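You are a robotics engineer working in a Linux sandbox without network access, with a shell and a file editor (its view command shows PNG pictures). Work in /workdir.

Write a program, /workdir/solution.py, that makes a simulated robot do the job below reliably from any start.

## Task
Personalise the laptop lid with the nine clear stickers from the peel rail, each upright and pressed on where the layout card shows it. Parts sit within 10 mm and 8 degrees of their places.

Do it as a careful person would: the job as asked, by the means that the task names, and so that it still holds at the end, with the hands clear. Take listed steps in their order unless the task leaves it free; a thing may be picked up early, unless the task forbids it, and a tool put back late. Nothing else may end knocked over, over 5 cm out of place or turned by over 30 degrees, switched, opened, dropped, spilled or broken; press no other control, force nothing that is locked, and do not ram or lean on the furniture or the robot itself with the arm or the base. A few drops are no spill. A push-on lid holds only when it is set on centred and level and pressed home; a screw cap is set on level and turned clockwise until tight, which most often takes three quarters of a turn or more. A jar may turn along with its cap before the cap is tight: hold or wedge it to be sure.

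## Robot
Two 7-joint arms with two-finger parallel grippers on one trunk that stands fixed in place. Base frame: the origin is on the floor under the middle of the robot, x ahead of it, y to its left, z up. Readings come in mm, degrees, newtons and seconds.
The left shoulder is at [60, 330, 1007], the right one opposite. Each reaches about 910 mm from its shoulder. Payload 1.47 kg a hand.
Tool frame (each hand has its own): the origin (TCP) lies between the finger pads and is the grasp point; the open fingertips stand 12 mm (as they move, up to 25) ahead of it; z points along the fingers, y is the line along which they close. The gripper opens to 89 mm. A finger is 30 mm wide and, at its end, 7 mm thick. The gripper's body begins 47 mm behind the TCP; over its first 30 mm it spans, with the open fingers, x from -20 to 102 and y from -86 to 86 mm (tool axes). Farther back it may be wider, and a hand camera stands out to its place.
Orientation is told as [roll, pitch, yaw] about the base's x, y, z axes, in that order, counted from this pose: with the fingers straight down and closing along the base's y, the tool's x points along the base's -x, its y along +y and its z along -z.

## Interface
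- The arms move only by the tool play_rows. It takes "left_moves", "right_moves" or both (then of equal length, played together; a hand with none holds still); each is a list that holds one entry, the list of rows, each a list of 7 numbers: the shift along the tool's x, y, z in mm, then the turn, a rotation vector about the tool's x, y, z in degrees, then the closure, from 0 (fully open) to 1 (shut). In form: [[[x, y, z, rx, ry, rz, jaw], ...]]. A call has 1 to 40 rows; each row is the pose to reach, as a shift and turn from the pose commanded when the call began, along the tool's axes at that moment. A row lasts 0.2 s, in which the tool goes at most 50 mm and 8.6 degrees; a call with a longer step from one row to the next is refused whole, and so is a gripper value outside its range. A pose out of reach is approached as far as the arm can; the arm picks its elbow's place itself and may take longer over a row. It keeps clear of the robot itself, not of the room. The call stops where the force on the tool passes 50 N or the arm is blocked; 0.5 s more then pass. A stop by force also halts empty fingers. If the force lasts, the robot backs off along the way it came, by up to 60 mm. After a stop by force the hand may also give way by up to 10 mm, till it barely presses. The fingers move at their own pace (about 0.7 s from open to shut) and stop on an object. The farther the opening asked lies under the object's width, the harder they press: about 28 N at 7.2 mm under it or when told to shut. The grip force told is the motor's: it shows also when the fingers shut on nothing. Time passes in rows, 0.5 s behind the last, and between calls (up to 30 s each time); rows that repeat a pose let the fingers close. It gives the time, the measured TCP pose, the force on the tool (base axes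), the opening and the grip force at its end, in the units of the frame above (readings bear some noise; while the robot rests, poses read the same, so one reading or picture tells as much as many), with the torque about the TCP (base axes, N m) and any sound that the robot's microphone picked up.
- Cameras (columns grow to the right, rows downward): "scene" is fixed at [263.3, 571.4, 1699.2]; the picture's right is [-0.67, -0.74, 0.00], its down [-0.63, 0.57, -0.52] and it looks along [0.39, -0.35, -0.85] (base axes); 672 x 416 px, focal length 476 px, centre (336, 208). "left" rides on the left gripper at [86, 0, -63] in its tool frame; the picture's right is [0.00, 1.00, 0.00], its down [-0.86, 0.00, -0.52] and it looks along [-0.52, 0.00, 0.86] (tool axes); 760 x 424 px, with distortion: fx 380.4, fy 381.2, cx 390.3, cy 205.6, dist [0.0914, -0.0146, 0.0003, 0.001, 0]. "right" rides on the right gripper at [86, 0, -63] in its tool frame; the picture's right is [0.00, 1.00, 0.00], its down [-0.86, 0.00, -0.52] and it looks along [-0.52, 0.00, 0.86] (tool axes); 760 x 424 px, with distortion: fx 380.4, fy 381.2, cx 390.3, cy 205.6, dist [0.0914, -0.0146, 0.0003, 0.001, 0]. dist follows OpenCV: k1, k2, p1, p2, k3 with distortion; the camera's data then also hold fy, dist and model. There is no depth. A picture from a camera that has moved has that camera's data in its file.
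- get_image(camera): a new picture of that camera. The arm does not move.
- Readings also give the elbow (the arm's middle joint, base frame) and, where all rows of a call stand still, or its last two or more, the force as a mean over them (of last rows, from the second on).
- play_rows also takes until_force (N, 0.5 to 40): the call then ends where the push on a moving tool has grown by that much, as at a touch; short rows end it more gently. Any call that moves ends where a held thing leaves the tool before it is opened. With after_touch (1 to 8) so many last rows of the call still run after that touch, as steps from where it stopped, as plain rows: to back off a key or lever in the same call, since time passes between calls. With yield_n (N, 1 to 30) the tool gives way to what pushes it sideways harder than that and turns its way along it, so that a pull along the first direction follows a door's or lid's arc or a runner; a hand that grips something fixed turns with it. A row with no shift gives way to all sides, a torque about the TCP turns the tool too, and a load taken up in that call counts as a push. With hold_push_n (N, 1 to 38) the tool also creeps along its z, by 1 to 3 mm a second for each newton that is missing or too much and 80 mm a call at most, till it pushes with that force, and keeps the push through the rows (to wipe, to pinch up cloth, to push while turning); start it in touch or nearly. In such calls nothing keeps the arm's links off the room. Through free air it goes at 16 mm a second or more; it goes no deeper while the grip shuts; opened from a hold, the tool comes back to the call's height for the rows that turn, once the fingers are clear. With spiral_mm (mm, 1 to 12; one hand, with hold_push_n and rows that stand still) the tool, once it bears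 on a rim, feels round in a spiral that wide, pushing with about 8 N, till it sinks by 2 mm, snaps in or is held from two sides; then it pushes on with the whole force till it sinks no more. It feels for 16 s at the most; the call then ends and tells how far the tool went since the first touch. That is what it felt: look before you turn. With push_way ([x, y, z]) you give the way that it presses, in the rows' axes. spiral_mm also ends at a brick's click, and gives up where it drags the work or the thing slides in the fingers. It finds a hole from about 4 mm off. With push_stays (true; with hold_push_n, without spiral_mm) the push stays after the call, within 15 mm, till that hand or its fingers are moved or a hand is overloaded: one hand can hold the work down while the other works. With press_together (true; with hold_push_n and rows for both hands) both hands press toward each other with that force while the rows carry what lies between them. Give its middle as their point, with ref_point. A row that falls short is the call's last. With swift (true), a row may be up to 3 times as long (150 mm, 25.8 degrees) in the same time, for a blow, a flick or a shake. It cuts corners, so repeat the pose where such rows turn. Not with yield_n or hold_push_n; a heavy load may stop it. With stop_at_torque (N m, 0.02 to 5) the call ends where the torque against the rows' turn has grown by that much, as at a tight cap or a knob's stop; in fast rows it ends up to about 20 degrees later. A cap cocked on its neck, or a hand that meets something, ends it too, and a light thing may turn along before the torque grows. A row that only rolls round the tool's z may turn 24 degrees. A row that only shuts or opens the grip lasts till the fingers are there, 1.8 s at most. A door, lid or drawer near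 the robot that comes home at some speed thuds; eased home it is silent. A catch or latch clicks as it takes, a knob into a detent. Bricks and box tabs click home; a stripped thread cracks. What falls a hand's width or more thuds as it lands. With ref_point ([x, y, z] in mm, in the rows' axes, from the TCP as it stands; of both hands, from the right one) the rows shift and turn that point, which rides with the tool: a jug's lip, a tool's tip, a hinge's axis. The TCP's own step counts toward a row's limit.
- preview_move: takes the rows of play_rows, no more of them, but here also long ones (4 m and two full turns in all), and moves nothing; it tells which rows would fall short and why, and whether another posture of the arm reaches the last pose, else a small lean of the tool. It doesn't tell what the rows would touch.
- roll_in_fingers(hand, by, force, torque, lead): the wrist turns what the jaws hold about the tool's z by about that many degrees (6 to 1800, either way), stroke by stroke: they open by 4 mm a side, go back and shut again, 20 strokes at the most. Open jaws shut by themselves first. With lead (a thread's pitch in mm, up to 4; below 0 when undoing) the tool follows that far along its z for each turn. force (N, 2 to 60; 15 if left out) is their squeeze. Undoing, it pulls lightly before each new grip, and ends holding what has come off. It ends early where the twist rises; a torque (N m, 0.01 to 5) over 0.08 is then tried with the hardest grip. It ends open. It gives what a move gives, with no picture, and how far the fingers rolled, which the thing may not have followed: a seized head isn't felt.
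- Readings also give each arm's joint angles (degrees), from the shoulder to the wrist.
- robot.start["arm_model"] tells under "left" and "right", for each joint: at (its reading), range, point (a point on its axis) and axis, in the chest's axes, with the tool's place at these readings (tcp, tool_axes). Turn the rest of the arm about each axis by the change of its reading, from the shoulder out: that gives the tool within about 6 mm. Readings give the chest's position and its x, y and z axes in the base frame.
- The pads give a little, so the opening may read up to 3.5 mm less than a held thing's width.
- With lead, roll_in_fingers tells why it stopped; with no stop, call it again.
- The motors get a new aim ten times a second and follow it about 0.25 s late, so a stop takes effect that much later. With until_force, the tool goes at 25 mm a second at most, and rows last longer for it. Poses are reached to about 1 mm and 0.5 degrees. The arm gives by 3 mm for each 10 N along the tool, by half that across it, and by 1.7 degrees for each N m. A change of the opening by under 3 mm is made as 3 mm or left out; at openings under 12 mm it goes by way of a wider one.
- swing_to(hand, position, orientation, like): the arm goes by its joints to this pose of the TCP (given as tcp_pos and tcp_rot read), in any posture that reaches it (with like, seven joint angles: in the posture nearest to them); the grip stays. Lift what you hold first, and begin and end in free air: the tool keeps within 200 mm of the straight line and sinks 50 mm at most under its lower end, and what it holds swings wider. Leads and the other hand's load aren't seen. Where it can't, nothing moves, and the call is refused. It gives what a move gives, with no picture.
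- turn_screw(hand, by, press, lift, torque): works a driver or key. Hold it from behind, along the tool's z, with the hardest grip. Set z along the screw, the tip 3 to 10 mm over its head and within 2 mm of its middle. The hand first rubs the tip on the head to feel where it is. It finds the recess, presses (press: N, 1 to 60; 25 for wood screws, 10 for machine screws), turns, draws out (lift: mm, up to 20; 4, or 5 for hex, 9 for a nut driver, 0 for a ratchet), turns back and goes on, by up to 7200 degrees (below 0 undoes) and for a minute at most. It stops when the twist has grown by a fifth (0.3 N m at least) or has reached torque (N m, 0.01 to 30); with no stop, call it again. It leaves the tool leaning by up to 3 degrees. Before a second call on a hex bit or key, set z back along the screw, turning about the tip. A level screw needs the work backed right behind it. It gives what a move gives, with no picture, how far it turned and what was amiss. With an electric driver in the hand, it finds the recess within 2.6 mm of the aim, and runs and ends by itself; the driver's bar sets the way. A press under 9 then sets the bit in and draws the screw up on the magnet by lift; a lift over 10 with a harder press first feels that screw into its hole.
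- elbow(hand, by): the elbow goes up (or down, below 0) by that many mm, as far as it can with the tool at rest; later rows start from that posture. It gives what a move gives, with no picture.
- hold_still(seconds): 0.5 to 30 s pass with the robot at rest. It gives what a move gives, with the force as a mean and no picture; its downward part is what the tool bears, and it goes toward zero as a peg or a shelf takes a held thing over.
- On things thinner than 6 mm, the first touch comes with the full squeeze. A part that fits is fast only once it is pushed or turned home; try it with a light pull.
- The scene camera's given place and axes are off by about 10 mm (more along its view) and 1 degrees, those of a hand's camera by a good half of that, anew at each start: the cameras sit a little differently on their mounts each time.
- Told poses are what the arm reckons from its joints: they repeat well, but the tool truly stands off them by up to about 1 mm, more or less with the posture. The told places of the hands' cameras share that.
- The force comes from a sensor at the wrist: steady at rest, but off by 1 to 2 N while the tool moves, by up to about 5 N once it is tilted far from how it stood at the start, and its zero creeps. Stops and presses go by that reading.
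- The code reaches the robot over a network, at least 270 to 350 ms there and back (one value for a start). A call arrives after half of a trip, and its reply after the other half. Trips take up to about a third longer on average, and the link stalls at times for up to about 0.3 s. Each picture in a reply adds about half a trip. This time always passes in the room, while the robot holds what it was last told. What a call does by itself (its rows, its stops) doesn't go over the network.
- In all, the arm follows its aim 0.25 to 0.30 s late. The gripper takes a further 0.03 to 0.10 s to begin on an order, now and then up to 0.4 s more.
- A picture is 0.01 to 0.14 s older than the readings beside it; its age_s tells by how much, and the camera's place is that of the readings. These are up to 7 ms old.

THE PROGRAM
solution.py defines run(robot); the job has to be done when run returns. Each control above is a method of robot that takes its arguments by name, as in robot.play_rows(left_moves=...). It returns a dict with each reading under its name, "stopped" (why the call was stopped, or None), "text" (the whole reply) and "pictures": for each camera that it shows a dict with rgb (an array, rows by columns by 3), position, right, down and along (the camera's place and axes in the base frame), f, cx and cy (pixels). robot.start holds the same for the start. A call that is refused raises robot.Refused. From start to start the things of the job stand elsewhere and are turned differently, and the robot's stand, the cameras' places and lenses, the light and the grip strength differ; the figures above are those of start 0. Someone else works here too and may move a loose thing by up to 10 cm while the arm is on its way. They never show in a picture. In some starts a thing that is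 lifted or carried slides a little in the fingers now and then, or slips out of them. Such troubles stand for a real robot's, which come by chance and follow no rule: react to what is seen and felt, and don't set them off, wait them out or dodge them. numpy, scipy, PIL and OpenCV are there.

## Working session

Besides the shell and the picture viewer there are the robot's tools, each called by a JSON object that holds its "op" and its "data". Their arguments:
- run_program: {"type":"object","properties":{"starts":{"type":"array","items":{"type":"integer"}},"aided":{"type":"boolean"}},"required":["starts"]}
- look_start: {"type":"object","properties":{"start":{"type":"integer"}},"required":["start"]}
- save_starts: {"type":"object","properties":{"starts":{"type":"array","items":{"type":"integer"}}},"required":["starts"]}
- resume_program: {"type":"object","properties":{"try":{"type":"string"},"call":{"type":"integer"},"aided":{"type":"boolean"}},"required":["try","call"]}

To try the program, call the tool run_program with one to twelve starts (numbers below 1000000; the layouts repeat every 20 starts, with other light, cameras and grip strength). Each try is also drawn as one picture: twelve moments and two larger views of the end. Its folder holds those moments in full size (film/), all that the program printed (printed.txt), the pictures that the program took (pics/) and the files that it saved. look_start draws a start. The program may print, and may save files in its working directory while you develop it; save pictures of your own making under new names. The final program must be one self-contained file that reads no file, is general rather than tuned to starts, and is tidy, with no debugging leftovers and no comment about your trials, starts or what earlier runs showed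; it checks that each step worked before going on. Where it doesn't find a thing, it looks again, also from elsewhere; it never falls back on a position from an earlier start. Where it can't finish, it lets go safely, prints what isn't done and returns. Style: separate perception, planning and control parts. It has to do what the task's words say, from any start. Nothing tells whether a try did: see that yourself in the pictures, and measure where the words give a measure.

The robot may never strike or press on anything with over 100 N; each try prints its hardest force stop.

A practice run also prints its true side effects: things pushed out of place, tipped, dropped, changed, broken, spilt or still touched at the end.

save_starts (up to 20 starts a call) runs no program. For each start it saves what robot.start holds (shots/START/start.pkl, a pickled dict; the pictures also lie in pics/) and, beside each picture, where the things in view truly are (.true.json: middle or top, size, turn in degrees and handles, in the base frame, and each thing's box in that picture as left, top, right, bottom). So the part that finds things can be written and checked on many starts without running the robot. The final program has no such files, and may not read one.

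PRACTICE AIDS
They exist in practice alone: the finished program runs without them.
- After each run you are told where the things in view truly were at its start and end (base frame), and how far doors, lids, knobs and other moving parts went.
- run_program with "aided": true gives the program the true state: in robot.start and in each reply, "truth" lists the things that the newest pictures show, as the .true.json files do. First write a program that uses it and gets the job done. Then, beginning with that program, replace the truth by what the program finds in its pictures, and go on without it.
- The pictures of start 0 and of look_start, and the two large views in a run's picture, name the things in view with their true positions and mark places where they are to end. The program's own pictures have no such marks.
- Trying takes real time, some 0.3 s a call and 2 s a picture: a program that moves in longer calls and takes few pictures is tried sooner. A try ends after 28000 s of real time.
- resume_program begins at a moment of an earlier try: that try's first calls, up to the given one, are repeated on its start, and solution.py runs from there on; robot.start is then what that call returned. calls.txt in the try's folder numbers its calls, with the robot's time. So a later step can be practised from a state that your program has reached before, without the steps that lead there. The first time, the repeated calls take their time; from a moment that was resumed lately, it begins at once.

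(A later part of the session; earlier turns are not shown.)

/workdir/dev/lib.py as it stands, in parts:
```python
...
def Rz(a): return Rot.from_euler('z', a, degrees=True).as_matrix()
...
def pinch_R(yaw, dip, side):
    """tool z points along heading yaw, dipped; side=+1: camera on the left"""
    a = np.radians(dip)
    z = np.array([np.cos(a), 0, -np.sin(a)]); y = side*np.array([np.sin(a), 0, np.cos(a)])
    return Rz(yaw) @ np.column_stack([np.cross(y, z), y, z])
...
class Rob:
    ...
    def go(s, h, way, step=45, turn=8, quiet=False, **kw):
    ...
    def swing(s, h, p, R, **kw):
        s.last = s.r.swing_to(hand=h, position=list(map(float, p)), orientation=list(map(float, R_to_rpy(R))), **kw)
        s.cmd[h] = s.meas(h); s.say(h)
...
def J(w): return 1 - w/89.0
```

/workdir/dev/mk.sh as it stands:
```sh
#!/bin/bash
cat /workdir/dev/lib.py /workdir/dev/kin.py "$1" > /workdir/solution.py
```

View /workdir/viz/a.png

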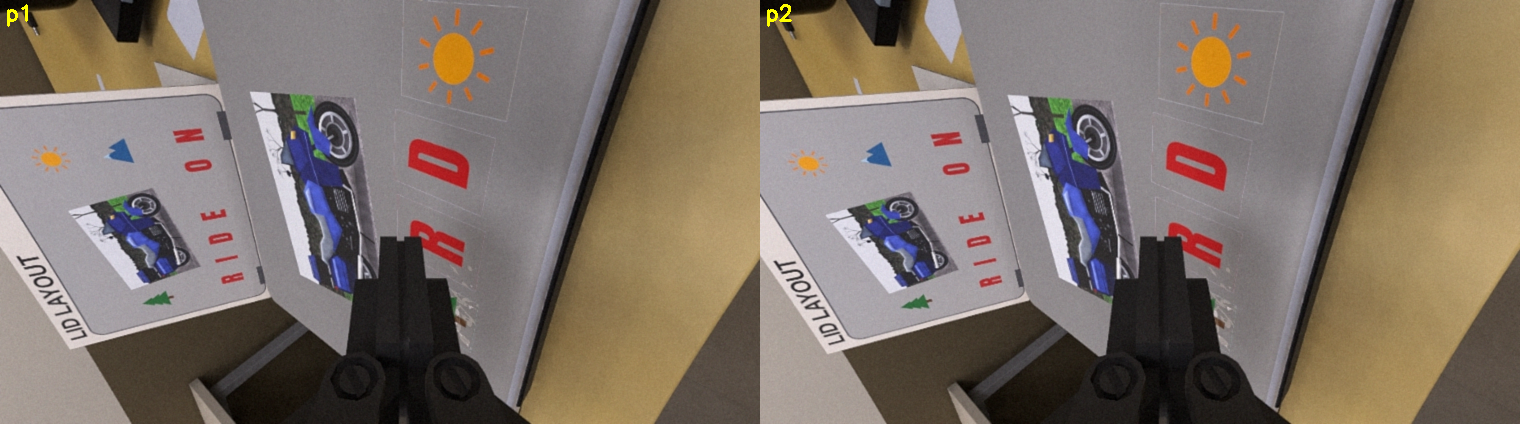

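```bash
cd /workdir/dev; cat > e8.py <<'EOF'
up=np.array([0,0,1.]); SEG=52/3
def get(b,key):
    for t in b.last['truth']:
        if key in t['name']: return t
def st(b,key):
    t=get(b,key)
    return f"{t['centre']} {t['yaw']} t{t['tilt']} {t['foot_top_z']} F{b.last['left_wrist_force']} w{b.last['left_width']}".replace('.0,',',').replace('.0]',']')
def pick(b,h,c,yaw,dip,d,side,first=False):
    v = Rz(yaw)[:,0]; R = pinch_R(yaw, dip, side); z = R[:,2]; a=np.radians(dip)
    P = c + (17.3-26)*v - (17.3-d)*z; T = P - 24.2*z
    if first: b.go(h, [(None,None,J(30))],quiet=True)
    else: b.go(h,[(b.cmd[h][0]+80*up,None,J(30))],quiet=True)
    b.swing(h, T-60*z+40*up, R, like=[30,36,16,131,54,-53,-110])
    b.go(h, [(T-30*z,R),(T-15*z,R),(T,R),(T,R),(T,R),(T,R,1),(T+5*up,R),(T+15*up+3*v,R),(T+40*up+10*v,R),(T+80*up+10*v,R)],quiet=True)
def place(b,h,c,yaw,dip,d,w,lift,side,key,again=False):
    v = Rz(yaw)[:,0]; R = pinch_R(yaw, dip, side); z = R[:,2]; a=np.radians(dip)
    E = c+26*v
    def T(f3,f2): return E - SEG*(np.cos(f3)+np.cos(f2))*v + SEG*(np.sin(f3)+np.sin(f2))*up - (SEG-d+24.2)*z
    path=[T(f,f+(a-f)/3) for f in np.linspace(a,0,7)]
    if not again: b.swing(h,path[0]+40*up,R,like=[-10,25,15,145,0,dip-90,-90])
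    b.go(h, [(path[0]+12*up,R),(path[0]+3*up,R,1)]+[(p,R) for p in path]+[(T(0,0)+3*up,R)],step=35,quiet=True)
    b.go(h, [(T(0,0)-4*up,R)],step=1,until_force=2.5,quiet=True); s1=st(b,key)+' dz %.1f'%(b.cmd[h][0][2]-T(0,0)[2])
    B=b.cmd[h][0]
    b.go(h, [(None,None,J(w))],quiet=True); s2=st(b,key)
    B=B+lift*up
    b.go(h, [(B-3*v,R),(B-20*v,R)],step=3,quiet=True); s3=st(b,key)
    t=get(b,key); ok=t['foot_top_z'][1]<783
    print('##',key,(d,dip,w,lift),'OK' if ok else 'FAIL', np.round(np.array(t['centre'])-c)[:2],'\n##   ',s1,'\n##   ',s2,'\n##   ',s3)
    return ok
SETS={-111:[(7,50,13,1),(5,50,13,1),(9,50,13,2),(11,50,13,3),(13,50,13,4),(7,50,13,4)],
      -110:[(7,42,13,3),(5,42,13,2),(9,42,13,4),(11,42,13,4),(13,42,13,4),(7,35,13,4)],
      -130:[(7,60,13,0),(5,60,13,0),(9,60,13,0),(11,60,13,2),(7,60,20,1),(13,60,13,3)],
      -117:[(7,75,13,0),(7,75,13,-2),(5,75,13,-2),(9,75,13,-1),(7,85,13,-3),(7,85,24,-3)]}
def run(robot):
    b = Rob(robot); h='left'
    rail=get(b,'peel rail'); lap=np.array(get(b,'laptop')['centre']); yaw=rail['yaw']+90
    keys=['letter n','sun','letter d','letter r','fir','letter e']
    C=[np.array(get(b,k)['centre']) for k in keys]
    for i,(d,dip,w,lift) in enumerate(SETS[int(rail['centre'][1])]):
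        pick(b,h,C[i],yaw,30,d,-1,i==0)
        c=np.array([lap[0]-75,lap[1]-130+45*i,777.5])
        if not place(b,h,c,0,dip,d,w,lift,-1,keys[i]):
            b.go(h,[(b.cmd[h][0]+60*up,None,1)],quiet=True)
            if not place(b,h,c,0,48,d,13,2,-1,keys[i]): break
    b.go(h,[(b.cmd[h][0]+100*up,None)])
    print('\n'*3000)
EOF
./mk.sh e8.py
```

```text
(no output)
```

{"op": "run_program", "data": {"starts": [0,5,7,19], "aided": true}}

```text
start 0: the program crashed; ended at 62 s after 28 calls; force stops 0; side effects: cut r is still touched; picture: runs/011_start0/film.png
truly, at the start (base frame, mm): laptop middle [645.0, 335.0, 753.0], turned 90.0 degrees; clear letter n sticker middle [603.0, 90.0, 810.0], turned -93.0 degrees; clear sun sticker middle [600.0, 41.0, 810.0], turned -93.0 degrees; clear letter d sticker middle [597.0, -9.0, 810.0], turned -93.0 degrees; clear letter r sticker middle [594.0, -59.0, 810.0], turned -93.0 degrees; clear fir sticker middle [591.0, -109.0, 810.0], turned -93.0 degrees; clear letter e sticker middle [588.0, -159.0, 810.0], turned -93.0 degrees; clear letter o sticker middle [585.0, -209.0, 810.0], turned -93.0 degrees; clear mountain sticker middle [582.0, -259.0, 810.0], turned -93.0 degrees; clear letter i sticker middle [579.0, -309.0, 810.0], turned -93.0 degrees; sticker peel rail middle [628.0, -111.0, 775.0], turned -93.0 degrees
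truly, at the end (base frame, mm): laptop middle [645.0, 335.0, 753.0], turned 90.0 degrees; clear letter n sticker middle [569.0, 206.0, 778.0], turned -90.0 degrees; clear sun sticker middle [569.0, 249.0, 778.0], turned -90.0 degrees; clear letter d sticker middle [571.0, 295.0, 778.0], turned -90.0 degrees; clear letter r sticker middle [602.0, -60.0, 885.0], turned -93.0 degrees; clear fir sticker middle [591.0, -109.0, 810.0], turned -93.0 degrees; clear letter e sticker middle [588.0, -159.0, 810.0], turned -93.0 degrees; clear letter o sticker middle [585.0, -209.0, 810.0], turned -93.0 degrees; clear mountain sticker middle [582.0, -259.0, 810.0], turned -93.0 degrees; clear letter i sticker middle [579.0, -309.0, 810.0], turned -93.0 degrees; sticker peel rail middle [628.0, -111.0, 775.0], turned -93.0 degrees; printer power button middle [826.0, 36.0, 913.0], slid to -0.0 (shut 0.0, open 2.0); backing of the hello sticker middle [772.0, -160.0, 740.0], turned -77.0 degrees; printer copy button middle [844.0, 14.0, 913.0], slid to -0.0 (shut 0.0, open 2.0); clear hello sticker middle [774.0, -169.0, 740.0], turned -77.0 degrees; printer scan button middle [861.0, -8.0, 913.0], slid to -0.0 (shut 0.0, open 2.0)
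truly, parts that move: laptop lid turns from 0 (shut) to 100 (open) degrees: -0 at the start, -0 to -0 on the way, -0 at the end; printer power button slides from 0 (shut) to 2 (open) mm: -0 at the start, -0 to -0 on the way, -0 at the end; printer copy button slides from 0 (shut) to 2 (open) mm: -0 at the start, -0 to -0 on the way, -0 at the end; printer scan button slides from 0 (shut) to 2 (open) mm: -0 at the start, -0 to -0 on the way, -0 at the end; printer paper flap turns from 0 (shut) to 90 (open) degrees: 90 at the start, 90 to 90 on the way, 90 at the end; printer test button slides from 0 (shut) to 2 (open) mm: -0 at the start, -0 to -0 on the way, -0 at the end; printer tray extension slides from 0 (shut) to 82 (open) mm: 0 at the start, 0 to 0 on the way, 0 at the end
 0.6, 1.7] w0.3 dz -0.4 
##    [570, 206, 782] -90.0 t0 [777, 787] F[0.4, 0.7, 2.9] w12.8 
##    [569, 206, 778] -90.0 t0 [777, 778] F[-0.3, 0.6, 1.1] w12.8
left t 23.0 pos [507.5, 45.3, 898.2] rot [-59.8, 0.1, 86.9] F [-0.7, 0.8, 1.9] w 30.1 g 0.1 q [32.5, 26.2, 25.5, 134.4, 65.2, -57.9, -118.1] stop None 
left t 28.7 pos [550.1, 250.1, 871.9] rot [-40.1, -0.1, 89.8] F [-0.4, 0.6, 1.2] w 0.3 g 23.7 q [44.6, 6.6, -23.1, 148.7, 43.5, -17.0, -113.9] stop None 
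## sun (5, 50, 13, 1) OK [-1. -1.] 
##    [572, 249, 786] -90.0 t9 [777, 794] F[-0.5, 0.5, 1.4] w0.3 dz 3.0 
##    [570, 249, 784] -90.0 t8 [777, 790] F[-0.5, 0.8, 1.2] w12.8 
##    [569, 249, 778] -90.0 t1 [777, 778] F[-0.3, 0.6, 1.3] w12.8
left t 40.3 pos [508.1, -4.4, 896.0] rot [-60.0, 0.0, 87.1] F [-0.7, 0.9, 2.1] w 30.1 g 0.0 q [33.6, 34.0, 30.5, 122.6, 70.4, -62.5, -125.9] stop None 
left t 46.3 pos [552.6, 294.0, 869.1] rot [-40.1, 0.0, 89.9] F [-0.3, 0.6, 1.2] w 0.3 g 23.7 q [4.2, 4.8, 7.5, 151.9, 26.5, -18.0, -106.8] stop None 
## letter d (9, 50, 13, 2) OK [1. 0.] 
##    [574, 295, 784] -90.0 t0 [777, 791] F[0.2, 0.7, 1.7] w0.3 dz 0.7 
##    [572, 295, 783] -90.0 t5 [777, 788] F[0.4, 0.6, 2.9] w12.8 
##    [571, 295, 778] -90.0 t1 [777, 778] F[-0.1, 0.7, 1.2] w12.8
left t 58.0 pos [507.7, -54.1, 895.6] rot [-60.0, -0.1, 86.9] F [-0.8, 1.1, 1.8] w 30.1 g 0.1 q [38.7, 40.5, 30.3, 110.3, 74.6, -64.5, -132.9] stop None 
Traceback (most recent call last):
  File "solution.py", line 131, in run
    if not place(b,h,c,0,dip,d,w,lift,-1,keys[i]):
           ~~~~~^^^^^^^^^^^^^^^^^^^^^^^^^^^^^^^^^
  File "solution.py", line 109, in place
    if not again: b.swing(h,path[0]+40*up,R,like=[-10,25,15,145,0,dip-90,-90])
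                  ~~~~~~~^^^^^^^^^^^^^^^^^^^^^^^^^^^^^^^^^^^^^^^^^^^^^^^^^^^^^
  File "solution.py", line 52, in swing
    s.last = s.r.swing_to(hand=h, position=list(map(float, p)), orientation=list(map(float, R_to_rpy(R))), **kw)
             ~~~~~~~~~~~~^^^^^^^^^^^^^^^^^^^^^^^^^^^^^^^^^^^^^^^^^^^^^^^^^^^^^^^^^^^^^^^^^^^^^^^^^^^^^^^^^^^^^^^
Refused: it found no way there; nothing moved

start 5: the program ran to its end; ended at 32 s after 15 calls; force stops 0; side effects: cut n is still touched; picture: runs/011_start5/film.png
truly, at the start (base frame, mm): laptop middle [645.0, 335.0, 753.0], turned 90.0 degrees; clear letter n sticker middle [616.0, 93.0, 810.0], turned -105.0 degrees; clear sun sticker middle [603.0, 45.0, 810.0], turned -105.0 degrees; clear letter d sticker middle [590.0, -4.0, 810.0], turned -105.0 degrees; clear letter r sticker middle [578.0, -52.0, 810.0], turned -105.0 degrees; clear fir sticker middle [565.0, -100.0, 810.0], turned -105.0 degrees; clear letter e sticker middle [552.0, -149.0, 810.0], turned -105.0 degrees; clear letter o sticker middle [539.0, -197.0, 810.0], turned -105.0 degrees; clear mountain sticker middle [526.0, -245.0, 810.0], turned -105.0 degrees; clear letter i sticker middle [513.0, -293.0, 810.0], turned -105.0 degrees; sticker peel rail middle [601.0, -110.0, 775.0], turned -105.0 degrees; laptop lid middle [646.0, 335.0, 772.0], turned to -0.0 degrees (shut 0.0, open 100.0); motorbike sticker middle [666.0, 357.0, 778.0], turned -81.0 degrees
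truly, at the end (base frame, mm): laptop middle [645.0, 335.0, 753.0], turned 90.0 degrees; clear letter n sticker middle [543.0, 205.0, 868.0], turned -91.0 degrees; clear sun sticker middle [603.0, 45.0, 810.0], turned -105.0 degrees; clear letter d sticker middle [590.0, -4.0, 810.0], turned -105.0 degrees; clear letter r sticker middle [578.0, -52.0, 810.0], turned -105.0 degrees; clear fir sticker middle [565.0, -100.0, 810.0], turned -105.0 degrees; clear letter e sticker middle [552.0, -149.0, 810.0], turned -105.0 degrees; clear letter o sticker middle [539.0, -197.0, 810.0], turned -105.0 degrees; clear mountain sticker middle [526.0, -245.0, 810.0], turned -105.0 degrees; clear letter i sticker middle [513.0, -293.0, 810.0], turned -105.0 degrees; laptop lid middle [646.0, 335.0, 772.0], turned to -0.0 degrees (shut 0.0, open 100.0); motorbike sticker middle [666.0, 357.0, 778.0], turned -81.0 degrees; sticker peel rail middle [601.0, -110.0, 775.0], turned -105.0 degrees; backing paper scrap middle [861.0, 257.0, 740.0], its own corners [[813.0, 249.0, 740.0], [833.0, 227.0, 740.0], [866.0, 221.0, 740.0], [877.0, 299.0, 740.0]], 100% lying open; printer paper flap middle [890.0, 176.0, 763.0], turned to 90.0 degrees (shut 0.0, open 90.0); printer tray extension middle [894.0, 194.0, 766.0], slid to 0.0 (shut 0.0, open 82.0)
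truly, parts that move: laptop lid turns from 0 (shut) to 100 (open) degrees: -0 at the start, -0 to -0 on the way, -0 at the end; printer paper flap turns from 0 (shut) to 90 (open) degrees: 90 at the start, 90 to 90 on the way, 90 at the end; printer tray extension slides from 0 (shut) to 82 (open) mm: 0 at the start, 0 to 0 on the way, 0 at the end

start 7: the program crashed; ended at 9 s after 4 calls; force stops 0; side effects: cut n is still touched; picture: runs/011_start7/film.png
truly, at the start (base frame, mm): laptop middle [695.0, 335.0, 753.0], turned 90.0 degrees; clear letter n sticker middle [599.0, 70.0, 810.0], turned -89.0 degrees; clear sun sticker middle [599.0, 20.0, 810.0], turned -89.0 degrees; clear letter d sticker middle [600.0, -30.0, 810.0], turned -89.0 degrees; clear letter r sticker middle [601.0, -80.0, 810.0], turned -89.0 degrees; clear fir sticker middle [601.0, -130.0, 810.0], turned -89.0 degrees; clear letter e sticker middle [602.0, -180.0, 810.0], turned -89.0 degrees; clear letter o sticker middle [603.0, -230.0, 810.0], turned -89.0 degrees; clear mountain sticker middle [604.0, -280.0, 810.0], turned -89.0 degrees; clear letter i sticker middle [604.0, -330.0, 810.0], turned -89.0 degrees; sticker peel rail middle [639.0, -130.0, 775.0], turned -89.0 degrees; laptop lid middle [696.0, 335.0, 772.0], turned to -0.0 degrees (shut 0.0, open 100.0); motorbike sticker middle [716.0, 357.0, 778.0], turned -81.0 degrees
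truly, at the end (base frame, mm): laptop middle [695.0, 335.0, 753.0], turned 90.0 degrees; clear letter n sticker middle [608.0, 69.0, 884.0], turned -89.0 degrees; clear sun sticker middle [599.0, 20.0, 810.0], turned -89.0 degrees; clear letter d sticker middle [600.0, -30.0, 810.0], turned -89.0 degrees; clear letter r sticker middle [601.0, -80.0, 810.0], turned -89.0 degrees; clear fir sticker middle [602.0, -130.0, 810.0], turned -89.0 degrees; clear letter e sticker middle [602.0, -180.0, 810.0], turned -89.0 degrees; clear letter o sticker middle [603.0, -230.0, 810.0], turned -89.0 degrees; clear mountain sticker middle [604.0, -280.0, 810.0], turned -89.0 degrees; clear letter i sticker middle [604.0, -330.0, 810.0], turned -89.0 degrees; sticker peel rail middle [639.0, -130.0, 775.0], turned -89.0 degrees; laptop lid middle [696.0, 335.0, 772.0], turned to -0.0 degrees (shut 0.0, open 100.0); motorbike sticker middle [716.0, 357.0, 778.0], turned -81.0 degrees; backing of the hello sticker middle [822.0, -160.0, 740.0], turned -77.0 degrees; clear hello sticker middle [824.0, -169.0, 740.0], turned -77.0 degrees; printer paper flap middle [940.0, 176.0, 763.0], turned to 90.0 degrees (shut 0.0, open 90.0)
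truly, parts that move: laptop lid turns from 0 (shut) to 100 (open) degrees: -0 at the start, -0 to -0 on the way, -0 at the end; printer paper flap turns from 0 (shut) to 90 (open) degrees: 90 at the start, 90 to 90 on the way, 90 at the end
left t 5.3 pos [508.5, 68.6, 897.7] rot [-60.0, 0.0, 91.0] F [-0.7, 0.2, 0.4] w 29.6 g 0.1 q [31.2, 26.2, 25.9, 135.0, 67.7, -59.7, -117.5] stop None 
Traceback (most recent call last):
  File "solution.py", line 131, in run
    if not place(b,h,c,0,dip,d,w,lift,-1,keys[i]):
           ~~~~~^^^^^^^^^^^^^^^^^^^^^^^^^^^^^^^^^
  File "solution.py", line 109, in place
    if not again: b.swing(h,path[0]+40*up,R,like=[-10,25,15,145,0,dip-90,-90])
                  ~~~~~~~^^^^^^^^^^^^^^^^^^^^^^^^^^^^^^^^^^^^^^^^^^^^^^^^^^^^^
  File "solution.py", line 52, in swing
    s.last = s.r.swing_to(hand=h, position=list(map(float, p)), orientation=list(map(float, R_to_rpy(R))), **kw)
             ~~~~~~~~~~~~^^^^^^^^^^^^^^^^^^^^^^^^^^^^^^^^^^^^^^^^^^^^^^^^^^^^^^^^^^^^^^^^^^^^^^^^^^^^^^^^^^^^^^^
Refused: it found no way there; nothing moved

start 19: the program crashed; ended at 28 s after 12 calls; force stops 0; side effects: cut sun is still touched; picture: runs/011_start19/film.png
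truly, at the start (base frame, mm): laptop middle [695.0, 335.0, 753.0], turned 90.0 degrees; clear letter n sticker middle [607.0, 87.0, 810.0], turned -99.0 degrees; clear sun sticker middle [599.0, 37.0, 810.0], turned -99.0 degrees; clear letter d sticker middle [592.0, -12.0, 810.0], turned -99.0 degrees; clear letter r sticker middle [584.0, -61.0, 810.0], turned -99.0 degrees; clear fir sticker middle [576.0, -111.0, 810.0], turned -99.0 degrees; clear letter e sticker middle [569.0, -160.0, 810.0], turned -99.0 degrees; clear letter o sticker middle [561.0, -210.0, 810.0], turned -99.0 degrees; clear mountain sticker middle [553.0, -259.0, 810.0], turned -99.0 degrees; clear letter i sticker middle [545.0, -308.0, 810.0], turned -99.0 degrees; sticker peel rail middle [613.0, -117.0, 775.0], turned -99.0 degrees
truly, at the end (base frame, mm): laptop middle [695.0, 335.0, 753.0], turned 90.0 degrees; clear letter n sticker middle [620.0, 205.0, 778.0], turned -90.0 degrees; clear sun sticker middle [608.0, 35.0, 886.0], turned -99.0 degrees; clear letter d sticker middle [592.0, -12.0, 810.0], turned -99.0 degrees; clear letter r sticker middle [584.0, -61.0, 810.0], turned -99.0 degrees; clear fir sticker middle [576.0, -111.0, 810.0], turned -99.0 degrees; clear letter e sticker middle [569.0, -160.0, 810.0], turned -99.0 degrees; clear letter o sticker middle [561.0, -210.0, 810.0], turned -99.0 degrees; clear mountain sticker middle [553.0, -259.0, 810.0], turned -99.0 degrees; clear letter i sticker middle [545.0, -308.0, 810.0], turned -99.0 degrees; sticker peel rail middle [613.0, -117.0, 775.0], turned -99.0 degrees; printer power button middle [876.0, 36.0, 913.0], slid to -0.0 (shut 0.0, open 2.0); printer copy button middle [894.0, 14.0, 913.0],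 slid to -0.0 (shut 0.0, open 2.0); printer scan button middle [911.0, -8.0, 913.0], slid to -0.0 (shut 0.0, open 2.0); laptop lid middle [696.0, 335.0, 772.0], turned to -0.0 degrees (shut 0.0, open 100.0); backing of the hello sticker middle [822.0, -160.0, 740.0], turned -77.0 degrees
truly, parts that move: laptop lid turns from 0 (shut) to 100 (open) degrees: -0 at the start, -0 to -0 on the way, -0 at the end; printer power button slides from 0 (shut) to 2 (open) mm: -0 at the start, -0 to -0 on the way, -0 at the end; printer copy button slides from 0 (shut) to 2 (open) mm: -0 at the start, -0 to -0 on the way, -0 at the end; printer scan button slides from 0 (shut) to 2 (open) mm: -0 at the start, -0 to -0 on the way, -0 at the end; printer paper flap turns from 0 (shut) to 90 (open) degrees: 90 at the start, 90 to 90 on the way, 90 at the end
left t 5.2 pos [517.7, 101.0, 897.4] rot [-59.9, -0.1, 81.0] F [0.3, -0.1, 0.4] w 29.4 g 0.0 q [25.3, 18.4, 20.2, 148.6, 44.0, -53.0, -106.6] stop None 
left t 12.3 pos [628.3, 204.9, 884.8] rot [-15.1, 0.0, 89.7] F [-0.2, 0.0, 0.5] w 0.3 g 23.8 q [21.9, 17.4, -9.1, 114.0, -1.2, 34.1, -75.8] stop None 
## letter n (7, 75, 13, 0) OK [0. 0.] 
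##    [626, 205, 786] -90.0 t0 [777, 795] F[0.2, -0.1, 0.8] w0.3 dz 0.8 
##    [623, 205, 785] -90.0 t3 [777, 792] F[-0.2, -0.1, 0.5] w12.7 
##    [620, 205, 778] -90.0 t1 [777, 778] F[0.2, 0.4, 0.2] w12.7
left t 24.5 pos [509.4, 50.6, 896.7] rot [-60.0, 0.2, 80.9] F [0.2, 0.0, 0.4] w 30.1 g 0.0 q [30.7, 22.9, 23.1, 140.9, 53.9, -54.6, -112.4] stop None 
Traceback (most recent call last):
  File "solution.py", line 131, in run
    if not place(b,h,c,0,dip,d,w,lift,-1,keys[i]):
           ~~~~~^^^^^^^^^^^^^^^^^^^^^^^^^^^^^^^^^
  File "solution.py", line 109, in place
    if not again: b.swing(h,path[0]+40*up,R,like=[-10,25,15,145,0,dip-90,-90])
                  ~~~~~~~^^^^^^^^^^^^^^^^^^^^^^^^^^^^^^^^^^^^^^^^^^^^^^^^^^^^^
  File "solution.py", line 52, in swing
    s.last = s.r.swing_to(hand=h, position=list(map(float, p)), orientation=list(map(float, R_to_rpy(R))), **kw)
             ~~~~~~~~~~~~^^^^^^^^^^^^^^^^^^^^^^^^^^^^^^^^^^^^^^^^^^^^^^^^^^^^^^^^^^^^^^^^^^^^^^^^^^^^^^^^^^^^^^^
Refused: it found no way there; nothing moved
```

```bash
cd /workdir/dev; grep -h '##' ../runs/011*/printed.txt
```

```text
## letter n (7, 50, 13, 1) OK [-1.  1.] 
##    [572, 206, 784] -90.0 t0 [777, 791] F[-0.2, 0.6, 1.7] w0.3 dz -0.4 
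##    [570, 206, 782] -90.0 t0 [777, 787] F[0.4, 0.7, 2.9] w12.8 
##    [569, 206, 778] -90.0 t0 [777, 778] F[-0.3, 0.6, 1.1] w12.8
## sun (5, 50, 13, 1) OK [-1. -1.] 
##    [572, 249, 786] -90.0 t9 [777, 794] F[-0.5, 0.5, 1.4] w0.3 dz 3.0 
##    [570, 249, 784] -90.0 t8 [777, 790] F[-0.5, 0.8, 1.2] w12.8 
##    [569, 249, 778] -90.0 t1 [777, 778] F[-0.3, 0.6, 1.3] w12.8
## letter d (9, 50, 13, 2) OK [1. 0.] 
##    [574, 295, 784] -90.0 t0 [777, 791] F[0.2, 0.7, 1.7] w0.3 dz 0.7 
##    [572, 295, 783] -90.0 t5 [777, 788] F[0.4, 0.6, 2.9] w12.8 
##    [571, 295, 778] -90.0 t1 [777, 778] F[-0.1, 0.7, 1.2] w12.8
## letter n (7, 75, 13, 0) OK [0. 0.] 
##    [626, 205, 786] -90.0 t0 [777, 795] F[0.2, -0.1, 0.8] w0.3 dz 0.8 
##    [623, 205, 785] -90.0 t3 [777, 792] F[-0.2, -0.1, 0.5] w12.7 
##    [620, 205, 778] -90.0 t1 [777, 778] F[0.2, 0.4, 0.2] w12.7
## letter n (7, 42, 13, 3) FAIL [-20.  -1.] 
##    [573, 205, 783] -90.0 t0 [777, 789] F[-1, 0.2, 1.2] w0.3 dz -0.2 
##    [571, 205, 783] -90.0 t12 [777, 789] F[-0.8, 1.1, 3.2] w12.8 
##    [550, 204, 783] -90.0 t11 [777, 788] F[0.2, 0.8, -0.4] w12.8
## letter n (7, 48, 13, 2) FAIL [-19.   0.] 
##    [573, 205, 784] -90.0 t0 [777, 791] F[-0.6, 0.8, 0.7] w0.3 dz 0.6 
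##    [571, 205, 782] -90.0 t10 [777, 787] F[0.2, 0.9, 1.1] w12.8 
##    [551, 205, 783] -90.0 t11 [777, 788] F[0.1, 0.7, -0.4] w12.8
```

```bash
cd /workdir/dev; cat > e9.py <<'EOF'
up=np.array([0,0,1.]); SEG=52/3
def get(b,key):
    for t in b.last['truth']:
        if key in t['name']: return t
def st(b,key):
    t=get(b,key)
    return f"{t['centre']} {t['yaw']} t{t['tilt']} {t['foot_top_z']} F{b.last['left_wrist_force']} w{b.last['left_width']}".replace('.0,',',').replace('.0]',']')
def frame(yaw,dip,psi,d,side):
    """R and the TCP's offset from the first hinge; psi>0: hand leans to the sticker's left"""
    V=pinch_R(yaw,dip,side); left=Rz(yaw)[:,1]; s=V[:,2]; p=np.radians(psi)
    z=np.cos(p)*s-np.sin(p)*left; y=V[:,1]; R=np.column_stack([np.cross(y,z),y,z])
    tip=-(SEG-d+15*abs(np.sin(p)))*s - np.sign(psi)*min(abs(psi)/3,8)*left
    return R, tip-24.2*z
def pick(b,h,c,yaw,dip,d,psi,side,first=False):
    v = Rz(yaw)[:,0]; R,o = frame(yaw,dip,psi,d,side); s=pinch_R(yaw,dip,side)[:,2]
    T = c + (SEG-26)*v + o
    Rs,_=frame(yaw,80,0,d,side)
    A=T-50*s+50*up
    b.go(h,[(b.cmd[h][0]+(0 if first else 60)*up,None,J(30)),(A+40*up,Rs),(A,R)],quiet=True)
    b.go(h, [(T-30*s,R),(T-15*s,R),(T,R),(T,R),(T,R),(T,R,1),(T+5*up,R),(T+15*up+3*v,R),(T+40*up+10*v,R),(T+80*up+10*v,R),(T+100*up,Rs)])
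def place(b,h,c,yaw,dip,d,psi,dz,w,mode,side,key):
    v = Rz(yaw)[:,0]; R,o = frame(yaw,dip,psi,d,side); a=np.radians(dip)
    E = c+26*v+dz*up
    def T(f3,f2): return E - SEG*(np.cos(f3)+np.cos(f2))*v + SEG*(np.sin(f3)+np.sin(f2))*up + o
    path=[T(f,f+(a-f)/3)+3*v*(f/a) for f in np.linspace(a*.8,0,8)]
    b.go(h, [(path[0]+50*up+10*v,R),(path[0]+8*up+8*v,R,1),(None,None),(path[0]+4*up+4*v,R)]+[(p,R) for p in path]+[(T(0,0)+3*up,R)],step=35)
    b.go(h, [(T(0,0)-6*up,R)],step=1,until_force=3,quiet=True); s1=st(b,key)+' dz %.1f'%(b.cmd[h][0][2]-T(0,0)[2]+dz)
    B=b.cmd[h][0]
    b.go(h, [(None,None,J(w))],quiet=True); s2=st(b,key)
    drop=(SEG-d)*np.sin(a)-(7+w/2)*max(0,np.cos(a))-1.5
    if mode=='flat': way=[(B-22*v,R)]
    if mode=='low': way=[(B-(4*v+drop*up)*k,R) for k in (.33,.66,1)]+[(B-drop*up-24*v,R)]
    if mode=='press':
        b.go(h,[(B-(4*v+drop*up)*k,R) for k in (.33,.66,1)],quiet=True)
        b.go(h,[(b.cmd[h][0]-8*up,R)],step=1,until_force=4,quiet=True); s2+='\n##    '+st(b,key)
        b.go(h,[(b.cmd[h][0]-20*v,R)],step=3,hold_push_n=8,quiet=True); s2+='\n##    '+st(b,key)
        way=[(b.cmd[h][0]+10*up-5*v,R)]
    b.go(h, way,step=3,quiet=True); s3=st(b,key)
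    t=get(b,key); ok=t['foot_top_z'][1]<783
    print('##',key,(d,dip,psi,dz,w,mode),'OK' if ok else 'FAIL', np.round(np.array(t['centre'])-c)[:2],'\n##   ',s1,'\n##   ',s2,'\n##   ',s3)
    return ok
SETS={-111:[(7,75,0,0,13,'low'),(7,75,0,2,13,'low'),(7,75,0,-2,13,'low'),(10,75,0,0,13,'low'),(10,75,15,0,13,'low'),(10,75,25,0,13,'low')],
      -110:[(7,75,0,0,13,'low'),(7,75,0,0,13,'flat'),(5,75,0,0,13,'low'),(10,75,0,0,13,'low'),(12,75,0,0,13,'low'),(10,75,30,0,13,'low')],
      -130:[(7,85,0,0,13,'low'),(10,85,0,0,13,'low'),(7,68,0,0,13,'low'),(10,68,0,0,13,'low'),(10,68,20,0,13,'low'),(10,85,20,0,13,'low')],
      -117:[(7,92,0,0,16,'press'),(10,92,0,0,16,'press'),(7,90,0,0,20,'press'),(7,95,0,0,13,'press'),(10,92,20,0,16,'press'),(7,90,0,0,13,'low')]}
def run(robot):
    b = Rob(robot); h='left'
    rail=get(b,'peel rail'); lap=np.array(get(b,'laptop')['centre']); yaw=rail['yaw']+90
    keys=['letter n','sun','letter d','letter r','fir','letter e']
    C=[np.array(get(b,k)['centre']) for k in keys]
    for i,(d,dip,psi,dz,w,mode) in enumerate(SETS[int(rail['centre'][1])]):
        pick(b,h,C[i],yaw,30,d,psi,-1,i==0)
        c=np.array([lap[0]-75,lap[1]-130+45*i,777.5])
        if not place(b,h,c,0,dip,d,psi,dz,w,mode,-1,keys[i]):
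            b.go(h,[(b.cmd[h][0]+60*up,None,1)],quiet=True)
            if not place(b,h,c,0,92,d,psi,0,16,'press',-1,keys[i]): break
    b.go(h,[(b.cmd[h][0]+100*up,None)])
    print('\n'*3000)
EOF
./mk.sh e9.py
```

```text
(no output)
```

{"op": "run_program", "data": {"starts": [0,5,7,19], "aided": true}}

```text
start 0: the program ran to its end; ended at 95 s after 33 calls; force stops 0; side effects: none; picture: runs/012_start0/film.png
truly, at the start (base frame, mm): laptop middle [645.0, 335.0, 753.0], turned 90.0 degrees; clear letter n sticker middle [603.0, 90.0, 810.0], turned -93.0 degrees; clear sun sticker middle [600.0, 41.0, 810.0], turned -93.0 degrees; clear letter d sticker middle [597.0, -9.0, 810.0], turned -93.0 degrees; clear letter r sticker middle [594.0, -59.0, 810.0], turned -93.0 degrees; clear fir sticker middle [591.0, -109.0, 810.0], turned -93.0 degrees; clear letter e sticker middle [588.0, -159.0, 810.0], turned -93.0 degrees; clear letter o sticker middle [585.0, -209.0, 810.0], turned -93.0 degrees; clear mountain sticker middle [582.0, -259.0, 810.0], turned -93.0 degrees; clear letter i sticker middle [579.0, -309.0, 810.0], turned -93.0 degrees; sticker peel rail middle [628.0, -111.0, 775.0], turned -93.0 degrees
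truly, at the end (base frame, mm): laptop middle [645.0, 335.0, 753.0], turned 90.0 degrees; clear letter n sticker middle [579.0, 207.0, 778.0], turned -91.0 degrees; clear sun sticker middle [577.0, 251.0, 779.0], turned -90.0 degrees; clear letter d sticker middle [570.0, 296.0, 778.0], turned -90.0 degrees; clear letter r sticker middle [594.0, -59.0, 810.0], turned -93.0 degrees; clear fir sticker middle [591.0, -109.0, 810.0], turned -93.0 degrees; clear letter e sticker middle [588.0, -159.0, 810.0], turned -93.0 degrees; clear letter o sticker middle [585.0, -209.0, 810.0], turned -93.0 degrees; clear mountain sticker middle [582.0, -259.0, 810.0], turned -93.0 degrees; clear letter i sticker middle [579.0, -309.0, 810.0], turned -93.0 degrees; laptop lid middle [646.0, 335.0, 772.0], turned to -0.0 degrees (shut 0.0, open 100.0); motorbike sticker middle [666.0, 357.0, 778.0], turned -81.0 degrees; sticker peel rail middle [628.0, -111.0, 775.0], turned -93.0 degrees; backing paper scrap middle [861.0, 257.0, 740.0], its own corners [[813.0, 249.0, 740.0], [833.0, 227.0, 740.0], [866.0, 221.0, 740.0], [877.0, 299.0, 740.0]], 100% lying open; layout card middle [905.0, 442.0, 829.0], turned -89.0 degrees; printer tray extension middle [894.0, 194.0, 766.0], slid to 0.0 (shut 0.0, open 82.0)
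truly, parts that move: laptop lid turns from 0 (shut) to 100 (open) degrees: -0 at the start, -0 to -0 on the way, -0 at the end; printer power button slides from 0 (shut) to 2 (open) mm: -0 at the start, -0 to -0 on the way, -0 at the end; printer copy button slides from 0 (shut) to 2 (open) mm: -0 at the start, -0 to -0 on the way, -0 at the end; printer scan button slides from 0 (shut) to 2 (open) mm: -0 at the start, -0 to -0 on the way, -0 at the end; printer paper flap turns from 0 (shut) to 90 (open) degrees: 90 at the start, 90 to 90 on the way, 90 at the end; printer test button slides from 0 (shut) to 2 (open) mm: -0 at the start, -0 to -0 on the way, -0 at the end; printer tray extension slides from 0 (shut) to 82 (open) mm: 0 at the start, 0 to 0 on the way, 0 at the end

start 5: the program ran to its end; ended at 132 s after 47 calls; force stops 0; side effects: none; picture: runs/012_start5/film.png
truly, at the start (base frame, mm): laptop middle [645.0, 335.0, 753.0], turned 90.0 degrees; clear letter n sticker middle [616.0, 93.0, 810.0], turned -105.0 degrees; clear sun sticker middle [603.0, 45.0, 810.0], turned -105.0 degrees; clear letter d sticker middle [590.0, -4.0, 810.0], turned -105.0 degrees; clear letter r sticker middle [578.0, -52.0, 810.0], turned -105.0 degrees; clear fir sticker middle [565.0, -100.0, 810.0], turned -105.0 degrees; clear letter e sticker middle [552.0, -149.0, 810.0], turned -105.0 degrees; clear letter o sticker middle [539.0, -197.0, 810.0], turned -105.0 degrees; clear mountain sticker middle [526.0, -245.0, 810.0], turned -105.0 degrees; clear letter i sticker middle [513.0, -293.0, 810.0], turned -105.0 degrees; sticker peel rail middle [601.0, -110.0, 775.0], turned -105.0 degrees; laptop lid middle [646.0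, 335.0, 772.0], turned to -0.0 degrees (shut 0.0, open 100.0); motorbike sticker middle [666.0, 357.0, 778.0], turned -81.0 degrees
truly, at the end (base frame, mm): laptop middle [645.0, 335.0, 753.0], turned 90.0 degrees; clear letter n sticker middle [578.0, 205.0, 780.0], turned -90.0 degrees; clear sun sticker middle [580.0, 249.0, 778.0], turned -89.0 degrees; clear letter d sticker middle [577.0, 295.0, 780.0], turned -90.0 degrees; clear letter r sticker middle [570.0, 340.0, 778.0], turned -90.0 degrees; clear fir sticker middle [564.0, -100.0, 810.0], turned -105.0 degrees; clear letter e sticker middle [552.0, -149.0, 810.0], turned -105.0 degrees; clear letter o sticker middle [539.0, -197.0, 810.0], turned -105.0 degrees; clear mountain sticker middle [526.0, -245.0, 810.0], turned -105.0 degrees; clear letter i sticker middle [513.0, -293.0, 810.0], turned -105.0 degrees; laptop lid middle [646.0, 335.0, 772.0], turned to -0.0 degrees (shut 0.0, open 100.0); motorbike sticker middle [666.0, 357.0, 778.0], turned -81.0 degrees; sticker peel rail middle [601.0, -110.0, 775.0], turned -105.0 degrees; layout card middle [891.0, 440.0, 829.0], turned -92.0 degrees; backing paper scrap middle [861.0, 257.0, 740.0], its own corners [[813.0, 249.0, 740.0], [833.0, 227.0, 740.0], [866.0, 221.0, 740.0], [877.0, 299.0, 740.0]], 100% lying open; printer tray extension middle [894.0, 194.0, 766.0], slid to 0.0 (shut 0.0, open 82.0)
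truly, parts that move: laptop lid turns from 0 (shut) to 100 (open) degrees: -0 at the start, -0 to -0 on the way, -0 at the end; printer paper flap turns from 0 (shut) to 90 (open) degrees: 90 at the start, 90 to 90 on the way, 90 at the end; printer tray extension slides from 0 (shut) to 82 (open) mm: 0 at the start, 0 to 0 on the way, 0 at the end

start 7: the program ran to its end; ended at 96 s after 33 calls; force stops 0; side effects: none; picture: runs/012_start7/film.png
truly, at the start (base frame, mm): laptop middle [695.0, 335.0, 753.0], turned 90.0 degrees; clear letter n sticker middle [599.0, 70.0, 810.0], turned -89.0 degrees; clear sun sticker middle [599.0, 20.0, 810.0], turned -89.0 degrees; clear letter d sticker middle [600.0, -30.0, 810.0], turned -89.0 degrees; clear letter r sticker middle [601.0, -80.0, 810.0], turned -89.0 degrees; clear fir sticker middle [601.0, -130.0, 810.0], turned -89.0 degrees; clear letter e sticker middle [602.0, -180.0, 810.0], turned -89.0 degrees; clear letter o sticker middle [603.0, -230.0, 810.0], turned -89.0 degrees; clear mountain sticker middle [604.0, -280.0, 810.0], turned -89.0 degrees; clear letter i sticker middle [604.0, -330.0, 810.0], turned -89.0 degrees; sticker peel rail middle [639.0, -130.0, 775.0], turned -89.0 degrees; laptop lid middle [696.0, 335.0, 772.0], turned to -0.0 degrees (shut 0.0, open 100.0); motorbike sticker middle [716.0, 357.0, 778.0], turned -81.0 degrees
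truly, at the end (base frame, mm): laptop middle [695.0, 335.0, 753.0], turned 90.0 degrees; clear letter n sticker middle [621.0, 205.0, 778.0], turned -90.0 degrees; clear sun sticker middle [625.0, 250.0, 780.0], turned -90.0 degrees; clear letter d sticker middle [621.0, 295.0, 778.0], turned -90.0 degrees; clear letter r sticker middle [601.0, -80.0, 810.0], turned -89.0 degrees; clear fir sticker middle [601.0, -130.0, 810.0], turned -89.0 degrees; clear letter e sticker middle [602.0, -180.0, 810.0], turned -89.0 degrees; clear letter o sticker middle [603.0, -230.0, 810.0], turned -89.0 degrees; clear mountain sticker middle [604.0, -280.0, 810.0], turned -89.0 degrees; clear letter i sticker middle [604.0, -330.0, 810.0], turned -89.0 degrees; laptop lid middle [696.0, 335.0, 772.0], turned to -0.0 degrees (shut 0.0, open 100.0); motorbike sticker middle [715.0, 357.0, 778.0], turned -81.0 degrees; sticker peel rail middle [639.0, -130.0, 775.0], turned -89.0 degrees; backing paper scrap middle [911.0, 257.0, 740.0], its own corners [[863.0, 249.0, 740.0], [883.0, 227.0, 740.0], [916.0, 221.0, 740.0], [927.0, 299.0, 740.0]], 100% lying open; layout card middle [945.0, 442.0, 829.0], turned -89.0 degrees; printer tray extension middle [944.0, 194.0, 766.0], slid to 0.0 (shut 0.0, open 82.0)
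truly, parts that move: laptop lid turns from 0 (shut) to 100 (open) degrees: -0 at the start, -0 to -0 on the way, -0 at the end; printer paper flap turns from 0 (shut) to 90 (open) degrees: 90 at the start, 90 to 90 on the way, 90 at the end; printer tray extension slides from 0 (shut) to 82 (open) mm: 0 at the start, 0 to 0 on the way, 0 at the end

start 19: the program ran to its end; ended at 169 s after 45 calls; force stops 0; side effects: none; picture: runs/012_start19/film.png
truly, at the start (base frame, mm): laptop middle [695.0, 335.0, 753.0], turned 90.0 degrees; clear letter n sticker middle [607.0, 87.0, 810.0], turned -99.0 degrees; clear sun sticker middle [599.0, 37.0, 810.0], turned -99.0 degrees; clear letter d sticker middle [592.0, -12.0, 810.0], turned -99.0 degrees; clear letter r sticker middle [584.0, -61.0, 810.0], turned -99.0 degrees; clear fir sticker middle [576.0, -111.0, 810.0], turned -99.0 degrees; clear letter e sticker middle [569.0, -160.0, 810.0], turned -99.0 degrees; clear letter o sticker middle [561.0, -210.0, 810.0], turned -99.0 degrees; clear mountain sticker middle [553.0, -259.0, 810.0], turned -99.0 degrees; clear letter i sticker middle [545.0, -308.0, 810.0], turned -99.0 degrees; sticker peel rail middle [613.0, -117.0, 775.0], turned -99.0 degrees
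truly, at the end (base frame, mm): laptop middle [695.0, 335.0, 753.0], turned 90.0 degrees; clear letter n sticker middle [619.0, 202.0, 778.0], turned -90.0 degrees; clear sun sticker middle [623.0, 241.0, 778.0], turned -90.0 degrees; clear letter d sticker middle [591.0, -12.0, 810.0], turned -99.0 degrees; clear letter r sticker middle [584.0, -61.0, 810.0], turned -99.0 degrees; clear fir sticker middle [576.0, -111.0, 810.0], turned -99.0 degrees; clear letter e sticker middle [568.0, -160.0, 810.0], turned -99.0 degrees; clear letter o sticker middle [561.0, -210.0, 810.0], turned -99.0 degrees; clear mountain sticker middle [553.0, -259.0, 810.0], turned -99.0 degrees; clear letter i sticker middle [545.0, -308.0, 810.0], turned -99.0 degrees; laptop lid middle [696.0, 335.0, 772.0], turned to -0.0 degrees (shut 0.0, open 100.0); motorbike sticker middle [716.0, 357.0, 778.0], turned -81.0 degrees; backing paper scrap middle [911.0, 257.0, 740.0], its own corners [[863.0, 249.0, 740.0], [883.0, 227.0, 740.0], [916.0, 221.0, 740.0], [927.0, 299.0, 740.0]], 100% lying open; printer power button middle [876.0, 36.0, 913.0], slid to -0.0 (shut 0.0, open 2.0); layout card middle [940.0, 440.0, 829.0], turned -90.0 degrees; sticker peel rail middle [613.0, -117.0, 775.0], turned -99.0 degrees
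truly, parts that move: laptop lid turns from 0 (shut) to 100 (open) degrees: -0 at the start, -0 to -0 on the way, -0 at the end; printer power button slides from 0 (shut) to 2 (open) mm: -0 at the start, -0 to -0 on the way, -0 at the end; printer copy button slides from 0 (shut) to 2 (open) mm: -0 at the start, -0 to -0 on the way, -0 at the end; printer scan button slides from 0 (shut) to 2 (open) mm: -0 at the start, -0 to -0 on the way, -0 at the end; printer paper flap turns from 0 (shut) to 90 (open) degrees: 90 at the start, 90 to 90 on the way, 90 at the end; printer test button slides from 0 (shut) to 2 (open) mm: -0 at the start, -0 to -0 on the way, -0 at the end; printer tray extension slides from 0 (shut) to 82 (open) mm: 0 at the start, 0 to 0 on the way, 0 at the end
```

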